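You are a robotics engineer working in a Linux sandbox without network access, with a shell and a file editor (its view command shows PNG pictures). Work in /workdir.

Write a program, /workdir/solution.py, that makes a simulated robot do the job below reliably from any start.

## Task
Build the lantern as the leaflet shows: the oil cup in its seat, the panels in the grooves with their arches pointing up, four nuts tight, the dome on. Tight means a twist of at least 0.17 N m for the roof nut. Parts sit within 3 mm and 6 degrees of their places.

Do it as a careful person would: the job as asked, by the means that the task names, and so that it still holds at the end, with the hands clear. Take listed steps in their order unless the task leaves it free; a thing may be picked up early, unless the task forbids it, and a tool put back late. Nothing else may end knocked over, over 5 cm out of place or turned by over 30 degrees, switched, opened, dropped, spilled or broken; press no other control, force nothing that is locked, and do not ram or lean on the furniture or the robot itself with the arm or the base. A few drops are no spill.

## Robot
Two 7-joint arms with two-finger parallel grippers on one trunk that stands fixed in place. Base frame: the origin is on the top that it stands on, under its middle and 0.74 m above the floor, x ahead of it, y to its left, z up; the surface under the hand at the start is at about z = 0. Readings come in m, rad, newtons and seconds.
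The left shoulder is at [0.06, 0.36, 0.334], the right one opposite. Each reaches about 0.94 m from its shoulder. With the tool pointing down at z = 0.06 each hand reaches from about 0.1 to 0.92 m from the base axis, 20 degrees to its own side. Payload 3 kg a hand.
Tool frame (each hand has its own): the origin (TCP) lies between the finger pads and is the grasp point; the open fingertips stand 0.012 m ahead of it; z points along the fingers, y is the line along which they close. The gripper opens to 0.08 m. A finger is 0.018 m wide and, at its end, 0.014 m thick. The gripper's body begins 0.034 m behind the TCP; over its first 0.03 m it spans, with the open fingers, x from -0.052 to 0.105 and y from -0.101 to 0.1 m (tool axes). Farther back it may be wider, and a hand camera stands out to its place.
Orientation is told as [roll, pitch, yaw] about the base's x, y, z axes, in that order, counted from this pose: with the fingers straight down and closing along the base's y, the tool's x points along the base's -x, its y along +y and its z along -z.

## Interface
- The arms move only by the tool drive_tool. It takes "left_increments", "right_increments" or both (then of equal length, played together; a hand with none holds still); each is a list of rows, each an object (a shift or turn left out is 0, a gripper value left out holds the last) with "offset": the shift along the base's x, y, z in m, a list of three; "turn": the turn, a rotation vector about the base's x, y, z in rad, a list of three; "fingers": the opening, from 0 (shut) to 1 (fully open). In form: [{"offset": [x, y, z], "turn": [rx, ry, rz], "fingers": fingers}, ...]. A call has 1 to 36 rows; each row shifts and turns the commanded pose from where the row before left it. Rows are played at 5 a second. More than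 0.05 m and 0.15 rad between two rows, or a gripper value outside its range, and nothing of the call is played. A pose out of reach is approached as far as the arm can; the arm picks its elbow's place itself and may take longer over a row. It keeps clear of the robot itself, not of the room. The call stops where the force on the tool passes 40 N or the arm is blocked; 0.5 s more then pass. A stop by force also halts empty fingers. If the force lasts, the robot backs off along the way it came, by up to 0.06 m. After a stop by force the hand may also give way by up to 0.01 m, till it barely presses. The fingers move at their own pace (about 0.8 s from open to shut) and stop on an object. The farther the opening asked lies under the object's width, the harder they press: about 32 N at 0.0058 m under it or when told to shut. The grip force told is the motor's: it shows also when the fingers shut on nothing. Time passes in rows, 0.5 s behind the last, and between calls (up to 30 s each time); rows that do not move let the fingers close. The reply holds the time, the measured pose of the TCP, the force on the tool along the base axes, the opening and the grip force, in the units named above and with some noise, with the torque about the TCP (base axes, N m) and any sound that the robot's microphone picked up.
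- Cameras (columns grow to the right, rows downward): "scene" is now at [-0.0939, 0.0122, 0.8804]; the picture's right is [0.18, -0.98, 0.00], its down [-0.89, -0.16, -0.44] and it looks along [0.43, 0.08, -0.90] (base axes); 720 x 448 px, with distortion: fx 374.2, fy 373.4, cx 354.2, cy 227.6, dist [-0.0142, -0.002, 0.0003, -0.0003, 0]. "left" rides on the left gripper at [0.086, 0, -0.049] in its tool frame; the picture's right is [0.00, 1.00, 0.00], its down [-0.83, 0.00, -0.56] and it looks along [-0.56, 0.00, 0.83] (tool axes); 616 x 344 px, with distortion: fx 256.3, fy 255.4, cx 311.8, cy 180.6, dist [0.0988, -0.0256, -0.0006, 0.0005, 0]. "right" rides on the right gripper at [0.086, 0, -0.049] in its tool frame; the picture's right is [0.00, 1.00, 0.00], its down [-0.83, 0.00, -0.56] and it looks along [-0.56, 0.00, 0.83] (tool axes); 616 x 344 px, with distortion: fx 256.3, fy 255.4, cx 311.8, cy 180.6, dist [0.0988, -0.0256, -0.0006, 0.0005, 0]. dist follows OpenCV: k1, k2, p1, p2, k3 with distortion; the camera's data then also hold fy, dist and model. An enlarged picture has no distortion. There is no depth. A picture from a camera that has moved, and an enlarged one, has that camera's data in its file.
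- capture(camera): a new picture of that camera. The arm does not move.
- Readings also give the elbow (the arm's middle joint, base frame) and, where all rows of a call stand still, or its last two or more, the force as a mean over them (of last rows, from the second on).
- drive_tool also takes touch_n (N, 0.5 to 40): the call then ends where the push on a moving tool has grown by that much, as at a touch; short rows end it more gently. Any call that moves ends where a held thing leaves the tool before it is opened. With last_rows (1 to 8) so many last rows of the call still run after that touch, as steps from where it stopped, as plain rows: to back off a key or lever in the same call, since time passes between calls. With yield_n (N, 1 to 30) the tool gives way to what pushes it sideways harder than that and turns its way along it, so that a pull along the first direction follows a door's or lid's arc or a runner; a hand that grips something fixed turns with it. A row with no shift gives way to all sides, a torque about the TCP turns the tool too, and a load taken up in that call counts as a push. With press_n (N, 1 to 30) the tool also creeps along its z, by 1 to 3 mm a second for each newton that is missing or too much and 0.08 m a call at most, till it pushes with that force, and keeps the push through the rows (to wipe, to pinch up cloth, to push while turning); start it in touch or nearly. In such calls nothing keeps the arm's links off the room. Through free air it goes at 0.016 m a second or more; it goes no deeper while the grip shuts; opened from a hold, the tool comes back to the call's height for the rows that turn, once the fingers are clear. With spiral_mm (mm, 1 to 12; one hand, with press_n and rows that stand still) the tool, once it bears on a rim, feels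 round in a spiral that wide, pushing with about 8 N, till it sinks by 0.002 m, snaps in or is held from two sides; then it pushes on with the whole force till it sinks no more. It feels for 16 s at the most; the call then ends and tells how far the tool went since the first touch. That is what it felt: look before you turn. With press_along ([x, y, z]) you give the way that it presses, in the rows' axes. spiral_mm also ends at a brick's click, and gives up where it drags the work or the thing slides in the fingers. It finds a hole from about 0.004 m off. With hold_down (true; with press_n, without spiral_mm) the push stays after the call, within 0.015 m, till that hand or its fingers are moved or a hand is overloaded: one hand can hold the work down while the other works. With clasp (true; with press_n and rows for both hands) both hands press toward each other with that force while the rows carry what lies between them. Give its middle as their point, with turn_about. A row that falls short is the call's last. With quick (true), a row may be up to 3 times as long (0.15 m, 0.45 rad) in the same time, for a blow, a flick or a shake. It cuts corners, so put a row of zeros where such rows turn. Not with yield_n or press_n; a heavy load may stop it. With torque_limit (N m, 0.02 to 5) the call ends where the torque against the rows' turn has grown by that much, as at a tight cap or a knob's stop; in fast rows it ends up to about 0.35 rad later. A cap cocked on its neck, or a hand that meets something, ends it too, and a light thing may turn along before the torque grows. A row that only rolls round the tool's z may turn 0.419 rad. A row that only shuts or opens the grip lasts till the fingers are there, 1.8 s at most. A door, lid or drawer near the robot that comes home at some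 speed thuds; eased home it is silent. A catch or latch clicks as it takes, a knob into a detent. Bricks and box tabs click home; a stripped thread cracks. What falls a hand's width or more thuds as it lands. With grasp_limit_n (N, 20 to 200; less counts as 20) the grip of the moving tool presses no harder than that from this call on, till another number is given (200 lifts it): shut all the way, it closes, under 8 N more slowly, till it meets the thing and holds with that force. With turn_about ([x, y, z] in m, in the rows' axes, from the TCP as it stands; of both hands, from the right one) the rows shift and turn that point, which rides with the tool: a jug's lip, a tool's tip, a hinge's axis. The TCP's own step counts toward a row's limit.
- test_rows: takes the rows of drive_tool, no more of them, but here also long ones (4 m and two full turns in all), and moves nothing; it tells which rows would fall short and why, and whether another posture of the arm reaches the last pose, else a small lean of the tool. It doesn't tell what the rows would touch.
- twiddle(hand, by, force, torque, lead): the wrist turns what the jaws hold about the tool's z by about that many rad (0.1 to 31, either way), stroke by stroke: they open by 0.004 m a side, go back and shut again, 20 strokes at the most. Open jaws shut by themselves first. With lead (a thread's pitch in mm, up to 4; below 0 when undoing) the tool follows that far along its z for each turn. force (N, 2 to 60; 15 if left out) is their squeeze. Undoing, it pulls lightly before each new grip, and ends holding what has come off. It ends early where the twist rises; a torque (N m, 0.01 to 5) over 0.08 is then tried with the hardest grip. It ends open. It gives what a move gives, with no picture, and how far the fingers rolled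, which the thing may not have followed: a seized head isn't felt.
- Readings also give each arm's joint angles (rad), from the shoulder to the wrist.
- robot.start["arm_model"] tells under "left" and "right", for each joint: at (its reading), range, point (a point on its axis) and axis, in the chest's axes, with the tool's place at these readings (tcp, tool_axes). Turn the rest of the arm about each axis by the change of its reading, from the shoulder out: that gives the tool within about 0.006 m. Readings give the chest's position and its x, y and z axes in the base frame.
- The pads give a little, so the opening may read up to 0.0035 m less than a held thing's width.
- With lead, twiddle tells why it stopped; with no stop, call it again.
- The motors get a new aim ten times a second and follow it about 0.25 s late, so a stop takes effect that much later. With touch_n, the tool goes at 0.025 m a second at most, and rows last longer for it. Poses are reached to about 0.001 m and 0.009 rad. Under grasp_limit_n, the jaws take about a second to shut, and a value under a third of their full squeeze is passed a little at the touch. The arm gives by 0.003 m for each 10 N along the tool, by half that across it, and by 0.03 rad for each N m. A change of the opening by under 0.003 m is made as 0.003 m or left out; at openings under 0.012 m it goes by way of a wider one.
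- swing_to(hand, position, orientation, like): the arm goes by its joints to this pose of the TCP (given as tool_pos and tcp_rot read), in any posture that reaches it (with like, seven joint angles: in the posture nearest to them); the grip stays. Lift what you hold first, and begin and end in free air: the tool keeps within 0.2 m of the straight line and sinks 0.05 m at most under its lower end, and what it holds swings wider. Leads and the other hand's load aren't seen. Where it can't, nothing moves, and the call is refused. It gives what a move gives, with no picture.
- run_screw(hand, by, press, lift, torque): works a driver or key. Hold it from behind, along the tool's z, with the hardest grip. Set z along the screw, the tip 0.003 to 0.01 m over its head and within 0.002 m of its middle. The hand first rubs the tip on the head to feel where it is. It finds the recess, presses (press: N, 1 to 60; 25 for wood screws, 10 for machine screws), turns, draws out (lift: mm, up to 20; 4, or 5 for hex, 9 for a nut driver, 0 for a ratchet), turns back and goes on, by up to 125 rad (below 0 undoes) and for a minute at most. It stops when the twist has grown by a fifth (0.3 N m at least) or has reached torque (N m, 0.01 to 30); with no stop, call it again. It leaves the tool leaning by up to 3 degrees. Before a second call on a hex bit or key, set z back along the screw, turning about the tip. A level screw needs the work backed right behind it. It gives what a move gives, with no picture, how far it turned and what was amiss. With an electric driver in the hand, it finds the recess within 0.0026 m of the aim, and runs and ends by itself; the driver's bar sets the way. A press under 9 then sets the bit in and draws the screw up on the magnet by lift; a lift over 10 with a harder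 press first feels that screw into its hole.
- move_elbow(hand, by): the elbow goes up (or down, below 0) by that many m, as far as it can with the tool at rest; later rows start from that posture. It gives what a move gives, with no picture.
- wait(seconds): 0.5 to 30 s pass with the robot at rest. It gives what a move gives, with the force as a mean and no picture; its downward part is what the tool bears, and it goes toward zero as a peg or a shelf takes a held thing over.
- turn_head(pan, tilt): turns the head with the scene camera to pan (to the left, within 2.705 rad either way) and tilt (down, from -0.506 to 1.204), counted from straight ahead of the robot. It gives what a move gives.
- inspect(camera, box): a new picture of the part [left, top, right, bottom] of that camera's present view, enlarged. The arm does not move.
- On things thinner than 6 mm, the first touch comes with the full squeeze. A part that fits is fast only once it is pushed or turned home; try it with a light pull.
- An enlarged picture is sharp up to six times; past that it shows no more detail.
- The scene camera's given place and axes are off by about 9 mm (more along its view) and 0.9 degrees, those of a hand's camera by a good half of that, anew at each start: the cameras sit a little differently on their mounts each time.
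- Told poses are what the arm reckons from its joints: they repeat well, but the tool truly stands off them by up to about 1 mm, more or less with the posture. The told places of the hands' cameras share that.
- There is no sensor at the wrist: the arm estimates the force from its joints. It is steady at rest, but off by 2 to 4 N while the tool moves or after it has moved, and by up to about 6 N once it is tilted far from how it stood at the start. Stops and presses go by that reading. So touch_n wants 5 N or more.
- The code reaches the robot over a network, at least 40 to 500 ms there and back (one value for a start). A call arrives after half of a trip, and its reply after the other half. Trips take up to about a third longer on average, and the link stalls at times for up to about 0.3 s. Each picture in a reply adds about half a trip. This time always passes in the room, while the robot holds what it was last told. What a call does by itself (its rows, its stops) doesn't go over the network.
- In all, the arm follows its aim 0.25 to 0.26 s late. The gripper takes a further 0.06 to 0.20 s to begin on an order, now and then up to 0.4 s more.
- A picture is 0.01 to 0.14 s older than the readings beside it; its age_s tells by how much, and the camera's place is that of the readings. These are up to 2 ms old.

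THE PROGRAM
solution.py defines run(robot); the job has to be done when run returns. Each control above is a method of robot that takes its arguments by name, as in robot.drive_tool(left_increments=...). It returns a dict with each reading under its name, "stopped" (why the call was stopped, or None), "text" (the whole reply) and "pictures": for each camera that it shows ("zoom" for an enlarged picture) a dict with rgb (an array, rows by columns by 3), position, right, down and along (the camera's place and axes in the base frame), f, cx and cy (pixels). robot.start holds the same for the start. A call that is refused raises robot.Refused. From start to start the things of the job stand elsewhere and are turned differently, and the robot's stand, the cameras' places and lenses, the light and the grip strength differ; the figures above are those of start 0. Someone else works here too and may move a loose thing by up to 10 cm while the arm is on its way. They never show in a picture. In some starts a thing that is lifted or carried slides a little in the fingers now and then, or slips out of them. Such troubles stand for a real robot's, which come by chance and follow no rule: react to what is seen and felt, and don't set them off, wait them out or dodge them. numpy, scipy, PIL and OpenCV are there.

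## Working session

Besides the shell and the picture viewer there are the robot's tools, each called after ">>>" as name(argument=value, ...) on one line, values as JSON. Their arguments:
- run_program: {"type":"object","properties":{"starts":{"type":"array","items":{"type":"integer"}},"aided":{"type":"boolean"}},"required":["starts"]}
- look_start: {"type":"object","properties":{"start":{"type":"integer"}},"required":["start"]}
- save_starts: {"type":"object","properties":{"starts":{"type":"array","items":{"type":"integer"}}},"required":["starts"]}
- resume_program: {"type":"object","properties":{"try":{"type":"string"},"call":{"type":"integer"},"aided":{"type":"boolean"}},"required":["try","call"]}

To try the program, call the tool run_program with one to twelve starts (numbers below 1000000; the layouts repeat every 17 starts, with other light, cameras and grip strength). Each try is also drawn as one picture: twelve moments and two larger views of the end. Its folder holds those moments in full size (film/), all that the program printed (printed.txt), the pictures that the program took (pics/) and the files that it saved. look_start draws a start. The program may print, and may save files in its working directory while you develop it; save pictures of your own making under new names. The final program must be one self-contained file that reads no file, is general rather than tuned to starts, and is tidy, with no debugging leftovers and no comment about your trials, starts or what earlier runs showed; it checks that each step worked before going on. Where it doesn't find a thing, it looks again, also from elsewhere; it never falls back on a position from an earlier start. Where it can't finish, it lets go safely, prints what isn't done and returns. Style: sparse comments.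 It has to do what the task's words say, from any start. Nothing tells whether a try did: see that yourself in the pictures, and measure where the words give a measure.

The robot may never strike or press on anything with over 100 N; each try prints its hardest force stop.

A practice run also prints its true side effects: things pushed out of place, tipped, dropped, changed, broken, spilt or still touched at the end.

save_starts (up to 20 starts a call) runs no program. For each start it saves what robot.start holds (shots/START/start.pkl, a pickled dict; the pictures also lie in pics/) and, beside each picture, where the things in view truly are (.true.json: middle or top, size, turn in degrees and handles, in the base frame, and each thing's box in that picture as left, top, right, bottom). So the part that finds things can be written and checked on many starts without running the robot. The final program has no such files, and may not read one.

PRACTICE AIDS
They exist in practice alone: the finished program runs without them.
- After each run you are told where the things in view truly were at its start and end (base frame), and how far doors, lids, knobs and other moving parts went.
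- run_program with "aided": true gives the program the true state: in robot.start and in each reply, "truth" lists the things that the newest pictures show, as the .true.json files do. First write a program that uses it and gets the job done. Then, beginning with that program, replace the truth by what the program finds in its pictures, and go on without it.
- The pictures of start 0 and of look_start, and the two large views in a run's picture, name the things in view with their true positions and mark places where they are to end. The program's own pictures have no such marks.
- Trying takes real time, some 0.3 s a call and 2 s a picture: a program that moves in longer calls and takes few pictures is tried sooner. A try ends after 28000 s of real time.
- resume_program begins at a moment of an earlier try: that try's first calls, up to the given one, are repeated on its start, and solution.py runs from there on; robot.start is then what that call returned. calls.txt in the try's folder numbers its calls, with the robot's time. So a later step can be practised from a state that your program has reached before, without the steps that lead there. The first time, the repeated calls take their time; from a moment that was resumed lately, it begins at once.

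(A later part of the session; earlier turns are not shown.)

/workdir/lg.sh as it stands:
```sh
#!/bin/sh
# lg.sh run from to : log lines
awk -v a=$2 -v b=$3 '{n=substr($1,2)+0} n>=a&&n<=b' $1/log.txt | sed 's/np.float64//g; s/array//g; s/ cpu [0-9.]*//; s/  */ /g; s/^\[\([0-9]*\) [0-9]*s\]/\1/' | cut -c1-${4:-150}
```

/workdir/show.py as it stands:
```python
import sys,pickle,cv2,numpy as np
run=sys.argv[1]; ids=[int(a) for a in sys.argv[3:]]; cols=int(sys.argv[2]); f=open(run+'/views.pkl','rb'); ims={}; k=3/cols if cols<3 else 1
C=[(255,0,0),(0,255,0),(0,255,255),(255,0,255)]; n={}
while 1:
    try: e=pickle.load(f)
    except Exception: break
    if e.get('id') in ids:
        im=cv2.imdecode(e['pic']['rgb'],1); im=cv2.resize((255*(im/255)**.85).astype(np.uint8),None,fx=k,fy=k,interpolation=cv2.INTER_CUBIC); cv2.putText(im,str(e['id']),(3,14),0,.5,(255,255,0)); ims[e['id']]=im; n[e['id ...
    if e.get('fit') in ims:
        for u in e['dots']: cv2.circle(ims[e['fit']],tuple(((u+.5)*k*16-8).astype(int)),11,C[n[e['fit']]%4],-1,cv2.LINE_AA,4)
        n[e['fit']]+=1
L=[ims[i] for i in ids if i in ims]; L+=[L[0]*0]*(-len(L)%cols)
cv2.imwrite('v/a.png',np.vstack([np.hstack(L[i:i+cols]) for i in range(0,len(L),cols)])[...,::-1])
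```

```bash
cd /workdir; ./sum.sh runs/037_start57 runs/037_start59; ./lg.sh runs/037_start57 655 800 | grep -v "merit 0.[0-4]" | cut -c1-130 | head -90
```

```text
== runs/037_start57
38:lay_down nut | 57:lay_down nut | 57:fetch nut | 57:lay_down nut | 57:fetch nut | 57:lay_down nut | 57:fetch nut | 78:seek nut | 135:lay_down nut | 135:fetch nut | 135:lay_down nut | 135:fetch nut | 155:lay_down nut | 155:fetch nut | 155:lay_down nut | 155:fetch nut | 178:cup 2.6 | felt -4.9 | 252:post 7.5 | felt -2.9 | felt 3.8 | T5 | 457:lay_down nut | 457:fetch nut | 457:lay_down nut | 457:fetch nut | 457:clear_round nut | 478:lay_down nut | 478:fetch nut | 478:REFUSED swing_to | 500:seek nut | felt 4.3 | T5 | T5 | felt 4.9 | T4 | 690:!the nut is not seen in its place | 693:seek nut | 788:return_to nut | T1 | 835:END cpu 254.290002326
== runs/037_start59
23:lay_down nut | 44:lay_down nut | 44:fetch nut | 69:seek nut | 88:lay_down nut | 88:fetch nut | 112:seek nut | 132:lay_down nut | 166:!the nut cannot be made out in the fingers | 177:seek nut | 217:lay_down nut | 268:!stopped (left hand): the held thing left the tool | 273:seek nut | 290:lay_down nut | 303:!stopped (left hand): the held thing left the tool | 308:seek nut | 472:!the panel rack is not where it was | 485:!the panel is not in its place in the panel rack | 488:seek panel | 573:!stopped (right hand): the held thing left the tool | 577:seek panel | 630:panel -1.6 | 701:!stopped in row 2 (right hand): the held thing left the tool | 706:seek nut | 726:lay_down nut | 786:nut 5.0 | T5 | T5 | 883:nut 3.7 | T5 | felt 6.4 | T4 | 982:dome -1.9 | 989:END cpu 258.120748001
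656 insert left nut 
657 fit v657 nut* 0.56 mv [-0.2 -0.3 0. ] [-0. 0. 0.] err [-1.9 -0.1 -0.4] 0.0 tilt 0.1/0
657 fit v657 nut* 0.46 mv [-0. 0. 2.8] [-0. 0. -0.] err [-1.7 0.2 -0.6] 0.0 tilt 0.1/0
657 fit v657 nut* 0.56 mv [ 0.1 -0.2 -0. ] [-0. 0. 0.] err [-1.6 0. -0.6] 0.0 tilt 0.1/0
657 fit v657 nut* 0.39 mv [-0. -0. -3.1] [-0. 0. -0.] err [ -1.7 0.2 -14.5] 0.0 tilt 0.1/0
657 fit v657 nut* 0.39 mv [-0. -0.2 0. ] [-0. 0. 0.] err [ -1.7 -0. -14.5] 0.0 tilt 0.1/0
657 fit v657 base 0.58 mv [ 0.2 -0.4 -0. ] [ 0. 0. -0.4] err [ 0.2 -0.2 0. ] 0.0 tilt 0.0/0
659 fit v659 nut* 0.64 mv [0.6 0.5 0. ] [-0. -0. -0.] err [ 0.2 -0.7 -0.6] 0.0 tilt 0.1/0
659 fit v659 nut* 0.51 mv [ 0. -0. 3.6] [-0. -0. -0.] err [-0.5 -1.2 0. ] 0.0 tilt 0.2/0
659 fit v659 nut* 0.63 mv [ 0.3 -0.1 -0. ] [-0. -0. -0.] err [-0.2 -1.3 0. ] 0.0 tilt 0.1/0
659 fit v659 nut* 0.16 mv [ 0. -0. 3.6] [-0. -0. -0.] err [-0.5 -1.2 -8. ] 0.0 tilt 0.2/0
659 fit v659 nut* 0.19 mv [ 0.2 -0.2 -0. ] [-0. -0. -0.] err [-0.2 -1.4 -8. ] 0.0 tilt 0.1/0
659 fit v659 base 0.52 mv [ 0.9 -0.4 0. ] [0. 0. 0.5] err [ 1. -0.5 0. ] 0.5 tilt 0.0/0
660 fit v660 nut* 0.58 mv [0.1 0.4 0. ] [-0. 0. 0.] err [ 0.3 -1.3 -0.6] 0.0 tilt 0.1/0
660 fit v660 roof 0.65 mv [0.2 0.1 0. ] [ 0. 0. -0.1] err [ 0.1 -0. -0. ] -0.5 tilt 0.0/0
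665 ## nut left [-0.4 1.2 6.5] [-2.9 1.2 4.2]
666 ## nut felt [-7.2 -5.1 4.9] [3.7 2.7 8.3]
666 screw left nut 
677 ## twiddle None
680 ## twiddle None
683 ## twiddle None
686 STOP twiddle the twist at the wrist rose to the torque asked for
686 ## twiddle the twist at the wrist rose to the torque asked for
686 release left nut base 
690 fit v690 base 0.27 mv [-5.2 0.3 -0. ] [ 0. 0. -1.1] err [3.8 1.7 0. ] -4.6 tilt 0.0/0
690 fit v690 nut 0.25 mv [-1.1 -1.7 0. ] [0. 0. 0.] err [ 1.8 6. -1.3] 0.0 tilt 0.0/0
690 fit v690 nut 0.22 mv [ 0. -0. 2.8] [0. 0. 0.] err [2.9 7.7 8.5] 0.0 tilt 0.0/0
690 ## trouble: the nut is not seen in its place
690 recover nut
693 seek nut
710 fit v705 base 0.33 mv [-0.9 0.3 -0. ] [0. 0. 0.] err [2.9 2. 0. ] -4.6 tilt 0.0/0
710 fit v705 base 0.63 mv [-2.5 -0.4 -0. ] [0. 0. 5.] err [0.4 1.6 0. ] 0.4 tilt 0.0/0
710 fit v707 base 0.65 mv [-1.1 -1.1 0. ] [0. 0. 0.] err [-0.7 0.5 0. ] 0.4 tilt 0.0/0
710 fit v707 base 0.65 mv [0. 0. 0.] [0. 0. 0.1] err [-0.6 0.5 0. ] 0.5 tilt 0.0/0
710 fit v710 base 0.59 mv [ 0.6 -1. 0. ] [0. 0. 0.] err [1. 0.6 0. ] 0.4 tilt 0.0/0
710 fit v710 base 0.60 mv [ 0.1 -0.1 0. ] [ 0. 0. -0.1] err [1.1 0.5 0. ] 0.4 tilt 0.0/0
710 fit v710 panel rack 0.87 mv [0.1 1. 0. ] [0. 0. 0.] err [-0.2 1.6 -0. ] -0.2 tilt 0.0/0
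710 fit v710 panel rack 0.87 mv [-0.2 0.2 0. ] [0. 0. 0.1] err [-0.3 1.8 -0. ] -0.1 tilt 0.0/0
710 fit v705 dome 0.51 mv [-0.2 0.9 0. ] [0. 0. 0.] err [-0.7 0. 0. ] 0.0 tilt 0.0/0
710 fit v705 dome 0.58 mv [0.7 1.6 0. ] [0. 0. 0.] err [0. 1.6 0. ] 0.0 tilt 0.0/0
710 fit v707 dome 0.69 mv [-0.5 0.6 0. ] [0. 0. 0.] err [-1. -0.3 0. ] 0.0 tilt 0.0/0
710 fit v707 dome 0.70 mv [-0.1 0.2 0. ] [0. 0. 0.] err [-1.2 -0.1 0. ] 0.0 tilt 0.0/0
710 candidates (([0.4 , 0.28, 0.01]), [705, 707, 710])
718 fit v713 base 0.65 mv [-0.2 -0.2 0. ] [0. 0. 0.] err [0.1 1.5 0. ] 0.4 tilt 0.0/0
718 fit v713 base 0.64 mv [-0. 0. -0.] [0. 0. 0.] err [0.1 1.5 0. ] 0.4 tilt 0.0/0
718 fit v715 base 0.64 mv [-0.9 -1. 0. ] [0. 0. 0.] err [-0.5 0.6 0. ] 0.4 tilt 0.0/0
718 fit v715 base 0.64 mv [ 0. -0. 0.] [0. 0. 0.2] err [-0.5 0.6 0. ] 0.6 tilt 0.0/0
718 fit v718 base 0.61 mv [ 0.8 -1.5 0. ] [0. 0. 0.] err [1.1 0.1 0. ] 0.4 tilt 0.0/0
718 fit v718 base 0.62 mv [ 0. -0.2 -0. ] [ 0. 0. -0.3] err [ 1.2 -0.1 0. ] 0.1 tilt 0.0/0
718 fit v718 panel rack 0.89 mv [0.6 0.3 0. ] [0. 0. 0.] 
718 fit v718 panel rack 0.90 mv [ 0.3 -0.1 0. ] [0. 0. 0.1] 
718 fit v713 dome 0.63 mv [-0.4 1.1 0. ] [0. 0. 0.] err [-0.9 0.2 0. ] 0.0 tilt 0.0/0
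718 fit v713 dome 0.66 mv [0.3 0.8 0. ] [0. 0. 0.] err [-0.6 1. 0. ] 0.0 tilt 0.0/0
718 fit v715 dome 0.73 mv [-0.4 0.7 0. ] [0. 0. 0.] err [-0.9 -0.2 0. ] 0.0 tilt 0.0/0
718 fit v715 dome 0.74 mv [-0. 0.2 0. ] [0. 0. 0.] err [-0.9 0. 0. ] 0.0 tilt 0.0/0
718 candidates (([0.42, 0.26, 0.01]), [713, 715, 718])
726 fit v721 base 0.66 mv [0.3 0.1 0. ] [0. 0. 0.] err [0.7 1.8 0. ] 0.4 tilt 0.0/0
726 fit v721 base 0.66 mv [ 0. -0. 0.] [ 0. 0. -0.1] err [0.7 1.8 0. ] 0.3 tilt 0.0/0
726 fit v723 base 0.61 mv [-1.2 -0.8 0. ] [0. 0. 0.] err [-0.8 0.8 0. ] 0.4 tilt 0.0/0
726 fit v723 base 0.61 mv [-0. -0.1 0. ] [ 0. 0. -0.] err [-0.9 0.7 0. ] 0.4 tilt 0.0/0
726 fit v726 base 0.59 mv [ 0.9 -1.5 0. ] [0. 0. 0.] err [1.3 0.2 0. ] 0.4 tilt 0.0/0
726 fit v726 base 0.58 mv [-0. -0.1 -0. ] [ 0. 0. -0.2] err [1.3 0.1 0. ] 0.2 tilt 0.0/0
726 fit v721 panel rack 0.83 mv [0.2 1. 0. ] [0. 0. 0.] err [-0.1 1.7 -0. ] -0.2 tilt 0.0/0
726 fit v721 panel rack 0.84 mv [-0. 0. 0.] [ 0. 0. -0.] err [-0.1 1.7 -0. ] -0.3 tilt 0.0/0
726 fit v726 panel rack 0.89 mv [0.8 0.1 0. ] [0. 0. 0.] 
726 fit v726 panel rack 0.90 mv [ 0.2 -0. 0. ] [0. 0. 0.] 
726 fit v721 dome 0.56 mv [0.2 1.5 0. ] [0. 0. 0.] err [-0.3 0.6 0. ] 0.0 tilt 0.0/0
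726 fit v721 dome 0.66 mv [1. 1.3 0. ] [0. 0. 0.] err [0.7 1.9 0. ] 0.0 tilt 0.0/0
726 fit v723 dome 0.68 mv [-0.9 0.5 0. ] [0. 0. 0.] err [-1.4 -0.4 0. ] 0.0 tilt 0.0/0
726 fit v723 dome 0.70 mv [-0.3 0.4 0. ] [0. 0. 0.] err [-1.7 0. 0. ] 0.0 tilt 0.0/0
726 candidates (([0.41, 0.31, 0.12]), [721, 723, 726])
761 fit v756 base 0.62 mv [ 0.7 -0.2 0. ] [0. 0. 0.] err [1.1 1.4 0. ] 0.4 tilt 0.0/0
761 fit v756 base 0.63 mv [ 0. 0. -0.] [ 0. 0. -0.] err [1.1 1.4 0. ] 0.4 tilt 0.0/0
761 fit v758 base 0.61 mv [-0.5 -0.3 0. ] [0. 0. 0.] err [-0.1 1.4 0. ] 0.4 tilt 0.0/0
761 fit v758 base 0.62 mv [-0. 0. 0.] [ 0. 0. -0.2] err [-0.1 1.4 0. ] 0.3 tilt 0.0/0
761 fit v761 base 0.61 mv [ 0.8 -1.3 0. ] [0. 0. 0.] err [1.1 0.3 0. ] 0.4 tilt 0.0/0
761 fit v761 base 0.61 mv [ 0. -0. -0.] [ 0. 0. -0.1] err [1.1 0.3 0. ] 0.4 tilt 0.0/0
761 fit v756 post rack 0.79 mv [1. 1.3 0. ] [0. 0. 0.] 
761 fit v756 post rack 0.87 mv [-0.2 1.5 0. ] [0. 0. 0.2] 
761 fit v756 panel rack 0.83 mv [0.6 1.1 0. ] [0. 0. 0.] 
761 fit v756 panel rack 0.83 mv [0.1 0.1 0. ] [0. 0. 0.1] 
761 fit v761 panel rack 0.85 mv [ 1.1 -0.1 0. ] [0. 0. 0.] 
761 fit v761 panel rack 0.86 mv [ 0.1 -0. 0. ] [0. 0. 0.2] 
761 fit v758 dome 0.56 mv [-0.4 0.5 0. ] [0. 0. 0.] err [-0.9 -0.4 0. ] 0.0 tilt 0.0/0
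761 fit v758 dome 0.59 mv [-0.1 1.2 0. ] [0. 0. 0.] err [-1. 0.8 0. ] 0.0 tilt 0.0/0
761 candidates (([0.41, 0.31, 0.12]), [756, 758, 761])
761 merit 0.53 (0.46 0.14) [406. 301. 125.] tilt 1 err [ 0.4 1.4 -0.9] 0.0 tilt 0.5/0
761 merit 0.52 (0.45 0.13) [407. 301. 125.] tilt 1 err [ 0.9 0.9 -0.8] 0.0 tilt 1.4/0
761 merit 0.50 (0.44 0.13) [407. 301. 125.] tilt 1 err [ 1.1 0.8 -0.8] 0.0 tilt 0.9/0
761 merit 0.52 (0.46 0.14) [406. 301. 125.] tilt 2 err [ 0.4 1.1 -0.8] 0.0 tilt 1.8/0
```

```bash
cd /workdir; ./lg.sh runs/037_start57 710 787 | grep -E "merit|candid" | awk '/candid/{n=0;print;next} n++<4' | cut -c1-120; echo; ./lg.sh runs/037_start59 128 168 | cut -c1-130; echo; ./lg.sh runs/037_start59 466 488 | cut -c1-130
```

```text
710 candidates (([0.4 , 0.28, 0.01]), [705, 707, 710])
710 merit 0.44 (0.40 0.08) [407. 301. 125.] tilt 0 err [ 0.6 0.9 -0.9] 0.0 tilt 0.3/0
710 merit 0.17 (0.18 -0.01) [407. 302. 130.] tilt 0 err [1.4 2.4 4.4] 0.0 tilt 0.5/0
710 merit 0.42 (0.39 0.07) [409. 303. 115.] tilt 149 err [ 3.5 2.6 -11.2] 0.0 tilt 149.1/0
710 merit 0.39 (0.36 0.07) [409. 302. 114.] tilt 156 err [ 2.8 1.5 -11.8] 0.0 tilt 156.3/0
718 candidates (([0.42, 0.26, 0.01]), [713, 715, 718])
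718 merit 0.43 (0.39 0.08) [407. 301. 125.] tilt 1 err [ 0.9 0.9 -1. ] 0.0 tilt 0.7/0
718 merit 0.17 (0.17 0.00) [407. 302. 131.] tilt 1 err [0.9 2.2 4.5] 0.0 tilt 1.3/0
718 merit 0.33 (0.31 0.04) [405. 301. 118.] tilt 36 err [-0.5 0.8 -7.9] 0.0 tilt 35.6/0
718 merit 0.29 (0.27 0.04) [404. 302. 120.] tilt 25 err [-2. 1.5 -6.4] 0.0 tilt 25.3/0
726 candidates (([0.41, 0.31, 0.12]), [721, 723, 726])
726 merit 0.45 (0.40 0.11) [407. 301. 125.] tilt 0 err [ 0.8 0.8 -1.1] 0.0 tilt 0.5/0
726 merit 0.11 (0.14 -0.06) [406. 302. 130.] tilt 1 err [0.5 2.2 4.4] 0.0 tilt 0.8/0
726 merit 0.43 (0.38 0.10) [407. 301. 125.] tilt 2 err [ 1.1 0.6 -1. ] 0.0 tilt 2.1/0
726 merit 0.40 (0.37 0.06) [405. 302. 121.] tilt 26 err [-1.4 1.7 -5.5] 0.0 tilt 25.9/0
761 candidates (([0.41, 0.31, 0.12]), [756, 758, 761])
761 merit 0.53 (0.46 0.14) [406. 301. 125.] tilt 1 err [ 0.4 1.4 -0.9] 0.0 tilt 0.5/0
761 merit 0.15 (0.16 -0.01) [406. 302. 130.] tilt 0 err [0.5 2. 4.5] 0.0 tilt 0.3/0
761 merit 0.52 (0.45 0.13) [407. 301. 125.] tilt 1 err [ 0.9 0.9 -0.8] 0.0 tilt 1.4/0
761 merit 0.50 (0.44 0.13) [407. 301. 125.] tilt 1 err [ 1.1 0.8 -0.8] 0.0 tilt 0.9/0
769 candidates (([0.46, 0.32, 0. ]), [764, 766, 769])
769 merit 0.44 (0.37 0.14) [407. 300. 125.] tilt 1 err [ 0.9 0.4 -0.7] 0.0 tilt 1.4/0
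769 merit 0.17 (0.16 0.02) [407. 302. 130.] tilt 1 err [0.8 1.8 4.3] 0.0 tilt 0.8/0
769 merit 0.41 (0.34 0.14) [407. 300. 125.] tilt 2 err [ 1. 0.1 -0.6] 0.0 tilt 1.7/0
769 merit 0.41 (0.35 0.14) [407. 300. 125.] tilt 2 err [ 0.9 0.2 -0.6] 0.0 tilt 1.9/0
780 candidates (([0.22, 0.61, 0. ]), [773, 777, 780])
780 merit 0.12 (0.12 -0.01) [234. 543. 16.] tilt 100 err [-213. 171.3 -108.7] 0.0 tilt 99.8/0
780 merit 0.13 (0.13 -0.01) [234. 544. 16.] tilt 100 err [-212.6 171.7 -108.6] 0.0 tilt 99.7/0
780 merit 0.13 (0.14 -0.02) [194. 690. 17.] tilt 73 err [-252.9 318.3 -108.4] 0.0 tilt 72.9/0
780 merit 0.13 (0.14 -0.02) [194. 690. 17.] tilt 69 err [-252.6 318.2 -108.2] 0.0 tilt 68.7/0

132 fit v127 nut 0.85 mv [-0.6 -0.2 -0.1] [ 0. 0. -0.] err [0.9 1. 0.2] 0.0 tilt 93.0/93
132 fit v127 nut 0.88 mv [-0.3 -0.1 0. ] [-0. 0. 1.2] err [1. 1.1 0.2] 0.0 tilt 93.0/93
132 fit v132 nut 0.77 mv [-1.5 -0.4 -0.9] [ 0. 0. -0.] err [ 0.1 0.8 -0.6] 0.0 tilt 93.0/93
132 fit v132 nut 0.84 mv [-0.4 -0.3 0. ] [0. 0. 1.3] err [ 0. 0.6 -0.6] 0.0 tilt 93.0/93
132 fit v127 dome 0.68 mv [ 0.5 -1.4 0. ] [0. 0. 0.] err [1.6 0.4 0. ] 0.0 tilt 0.0/0
132 fit v127 dome 0.68 mv [ 0.1 -0. 0. ] [0. 0. 0.] err [1.7 0.3 0. ] 0.0 tilt 0.0/0
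132 fit v132 dome 0.75 mv [-1.2 -1.7 0. ] [0. 0. 0.] err [-0.1 0.1 0. ] 0.0 tilt 0.0/0
132 fit v132 dome 0.75 mv [-0. -0. 0.] [0. 0. 0.] err [-0.1 0.1 0. ] 0.0 tilt 0.0/0
132 candidates (([ 0.38, -0.18, 0.01]), [127, 130, 132])
132 merit 0.97 (0.47 0.80) [ 383. -178. 12.] tilt 92 err [-1.1 -0.1 0.1] 0.0 tilt 92.2/93
132 merit 0.83 (0.47 0.73) [ 382. -179. 10.] tilt 112 err [-2.2 -0.7 -1.6] 0.0 tilt 112.2/93
132 merit 0.86 (0.43 0.67) [ 378. -179. 16.] tilt 3 err [-6.4 -0.7 4.5] 0.0 tilt 3.1/93
132 merit 0.88 (0.43 0.71) [ 378. -178. 17.] tilt 4 err [-6.3 -0.1 5. ] 0.0 tilt 4.1/93
132 merit 0.96 (0.46 0.80) [ 383. -178. 12.] tilt 92 err [-1.1 -0.1 0.2] 0.0 tilt 92.3/93
132 merit 0.90 (0.46 0.67) [ 382. -180. 9.] tilt 118 err [-2. -2. -3.3] 0.0 tilt 117.9/93
132 merit 0.90 (0.46 0.68) [ 382. -180. 9.] tilt 119 err [-2. -1.9 -3.3] 0.0 tilt 118.9/93
132 merit 0.86 (0.43 0.67) [ 378. -179. 16.] tilt 3 err [-6.3 -0.7 4.4] 0.0 tilt 3.5/93
132 merit 0.98 (0.47 0.80) [ 383. -178. 12.] tilt 93 err [-1.1 -0.1 0.1] 0.0 tilt 92.5/93
132 merit 0.91 (0.47 0.68) [ 382. -180. 9.] tilt 119 err [-2. -1.8 -3.3] 0.0 tilt 118.8/93
132 merit 0.79 (0.44 0.70) [ 378. -177. 17.] tilt 14 err [-5.8 0.8 4.8] 0.0 tilt 13.9/93
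132 merit 0.87 (0.42 0.69) [ 378. -178. 17.] tilt 5 err [-6.4 -0.2 5.2] 0.0 tilt 4.6/93
132 prepare nut
132 make_room nut
132 stand_up nut 
132 choose ('nut', 5.3)
132 lay_down nut 
132 choose ('nut', 3.01, 'left', ([ 0.88, 0.65, -0.02, 1.79, 0.02, 0.7 , -0.42]), 'pinch 1 tilt 0')
132 approach nut 
134 fit v134 nut 0.57 mv [-2.5 0.1 0. ] [-0. 0. -0.1] err [-1. 1.4 0.3] 0.0 tilt 93.0/93
136 fit v136 nut 0.48 mv [ 0. 0.1 -0. ] [-0. -0. -0.9] err [-1.2 1.4 0.3] 0.0 tilt 93.0/93
136 take nut 
142 set_down left nut 
145 fit v145 nut* 0.52 mv [-0.2 -0.1 -0. ] [ 0. -0. 0.] err [-1.6 -1.2 0.5] 0.0 tilt 93.3/93
145 fit v145 nut* 0.54 mv [-0. -0. 2.8] [-0. -0. -0.] err [-1.4 -1.1 0.4] 0.0 tilt 93.3/93
145 fit v145 nut* 0.54 mv [ 0. 0. -0.] [ 0. -0. 0.] err [-1.4 -1.1 0.4] 0.0 tilt 93.3/93
145 fit v145 nut* 0.21 mv [-0. -0. 0.4] [-0. -0. -0.] err [ -1.4 -1.1 -10.1] 0.0 tilt 93.3/93
145 fit v145 nut* 0.21 mv [ 0.1 -0.4 0. ] [-0. -0. 0.] err [ -1.3 -1.5 -10.1] 0.0 tilt 93.3/93
146 release left nut 
150 fit v150 nut 0.58 mv [1.4 0.3 0. ] [0. 0. 0.4] err [ 0.2 -0.9 0.3] 0.0 tilt 93.0/93
150 prepare dome
150 choose ('dome', 0.04, 'left', ([ 0.94, 0.55, 0.3 , 1.85, -0.23, 0.77, 1.1 ]), 'pinch 0 tilt 0')
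150 prepare nut
150 make_room nut
150 stand_up nut 
150 choose ('nut', 4.23, 'right', ([ 1.23, 0.67, -0.58, 2.01, -0.42, 0.41, 1.66]), 'pinch 1 tilt 31')
150 approach nut 
155 fit v155 nut 0.49 mv [ 1.9 -3.1 0. ] [ 0. -0. -1.4] err [ 2.7 -1.8 -0.8] 0.0 tilt 93.0/93
157 fit v157 nut 0.35 mv [ 3.8 -3.2 0. ] [-0. 0. -0.7] err [ 6.6 -4.9 -0.8] 0.0 tilt 93.0/93
157 take nut 
163 set_down right nut 
166 fit v166 nut* 0.24 mv [-0.4 1. -0.9] [ 0. -0. 0.] err [ 0. 1.4 -7.9] 0.0 tilt 16.0/15
166 fit v166 nut* 0.18 mv [0. 0. 3.4] [-0. 0. 0.] err [ 0.5 0.4 -6.6] 0.0 tilt 16.0/15
166 fit v166 nut* 0.25 mv [-0.4 0.9 -0.9] [ 0. -0. 0.] err [ 0. 1.3 -7.5] 0.0 tilt 16.0/15
166 fit v166 nut* 0.15 mv [0. 0. 3.3] [-0. 0. 0.] err [ 0.5 0.4 -14.6] 0.0 tilt 16.0/15
166 fit v166 nut* 0.15 mv [-0.3 0.2 -0.4] [ 0. 0. -0.] err [ 0.1 0.6 -15. ] 0.0 tilt 16.0/15
166 ## trouble: the nut cannot be made out in the fingers
166 recover 

468 fit v468 base 0.74 mv [0.4 0.1 0. ] [0. 0. 0.1] err [0.3 1.4 0. ] -0.0 tilt 0.0/0
468 fit v468 post 0.76 mv [-0.1 -0.2 0. ] [-0.2 0. -0.2] err [-0.3 1.4 -0.5] -0.2 tilt 0.2/0
468 fit v468 post 0.74 mv [-0.1 0. -7.3] [0. 0. 0.] err [-0.3 1.4 -0.8] -0.0 tilt 0.0/0
468 choose ('panel', 0.71, 'right', ([ 1.01, 0.42, 0.12, 1.77, -0.06, 0.95, -0.36]), 'pinch 0 tilt 0')
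468 approach panel 
472 fit v472 panel rack 0.30 mv [ 4.4 12.9 0. ] [0. 0. 8.7] err [31.2 0.3 -0. ] 0.2 tilt 0.0/0
472 ## trouble: the panel rack is not where it was
472 recover panel
479 identify v479 panel rack 0.52 panel rack 0.51 at [ 0.38 0.24 -0. ] 
479 choose ('panel', 0.71, 'right', ([ 1.01, 0.62, -0. , 1.46, 0. , 1.07, -0.66]), 'pinch 0 tilt 0')
479 approach panel 
483 fit v483 panel rack 0.44 mv [ 2. -0.1 0. ] [ 0. 0. -0.2] err [ 6. 1.8 -0. ] 0.3 tilt 0.0/0
485 fit v485 panel 0.31 mv [-0.4 -1.3 -0. ] [ 0.6 -5.8 -0.5] err [4.8 0.6 0.3] -0.2 tilt 5.8/6
485 ## trouble: the panel is not in its place in the panel rack
485 recover panel
488 seek panel
```

```bash
cd /workdir; python3 show.py runs/037_start59 3 155 157 166 479 483 485; ./lg.sh runs/037_start59 488 520 | grep -v "merit 0.[0-5]" | cut -c1-130 | head -30
```

```text
488 seek panel
508 fit v503 nut 0.86 mv [ 1.8 -0.1 0. ] [0. 0. 0.] err [ 0.6 0.9 -0.3] 0.0 tilt 0.0/0
508 fit v503 nut 0.85 mv [ 0.1 -0. 0. ] [0. 0. 0.] err [ 0.7 0.9 -0.3] 0.0 tilt 0.0/0
508 fit v508 nut 0.81 mv [ 2. -1.1 0. ] [0. 0. 0.] err [ 0.7 -0.1 -0.3] 0.0 tilt 0.0/0
508 fit v508 nut 0.86 mv [ 0.2 -0.3 0. ] [0. 0. 0.] err [ 0.9 -0.4 -0.3] 0.0 tilt 0.0/0
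508 fit v505 nut 0.83 mv [-0.6 0. 0. ] [ 0. 0. -0.] err [-1.1 1.4 -0.3] 0.0 tilt 0.0/0
508 fit v505 nut 0.82 mv [-0. 0. 0.] [0. 0. 0.] err [-1.1 1.4 -0.3] 0.0 tilt 0.0/0
508 fit v508 nut 0.90 mv [ 0.8 -1.7 0. ] [ 0. 0. -0.] err [ 0.3 -0.3 -0.3] 0.0 tilt 0.0/0
508 fit v508 nut 0.91 mv [-0. -0.2 0. ] [0. 0. 0.] err [ 0.3 -0.5 -0.3] 0.0 tilt 0.0/0
508 candidates (([0.46, 0.34, 0.01]), [503, 505, 508])
508 merit 0.69 (0.67 0.05) [435. 241. 51.] tilt 175 err [-0. 1.2 0.3] 0.6 tilt 175.0/6
508 merit 0.66 (0.63 0.05) [435. 241. 53.] tilt 176 err [0. 0.6 1.8] 0.5 tilt 175.6/6
508 merit 0.70 (0.67 0.05) [435. 241. 51.] tilt 175 err [0.1 1.3 0.1] 0.6 tilt 174.9/6
508 merit 0.66 (0.64 0.05) [436. 241. 51.] tilt 174 err [1. 1.3 0.4] 0.7 tilt 173.9/6
508 merit 0.64 (0.62 0.05) [435. 241. 53.] tilt 176 err [-0. 0.5 1.9] 0.5 tilt 175.6/6
508 merit 0.61 (0.58 0.06) [435. 241. 49.] tilt 6 err [ 0.4 0.8 -1.5] 0.5 tilt 5.6/6
508 merit 0.63 (0.60 0.05) [436. 241. 51.] tilt 6 err [1. 1.3 0.3] 0.7 tilt 6.0/6
508 choose ('panel', 3.3, 'left', ([0.11, 0.19, 0.09, 2.28, 0.21, 1.34, 0.17]), 'pinch 2 tilt 39')
508 approach panel 
510 fit v510 panel 0.76 mv [-1.7 -3. -0. ] [-0. 0. -0.8] err [-1.6 -1.6 0.1] -0.2 tilt 5.1/6
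512 fit v512 panel 0.80 mv [ 0.1 -0.1 0. ] [ 0. -0. -0.2] err [-1.5 -1.7 0.1] -0.4 tilt 5.1/6
512 take panel 
520 insert left panel 
```

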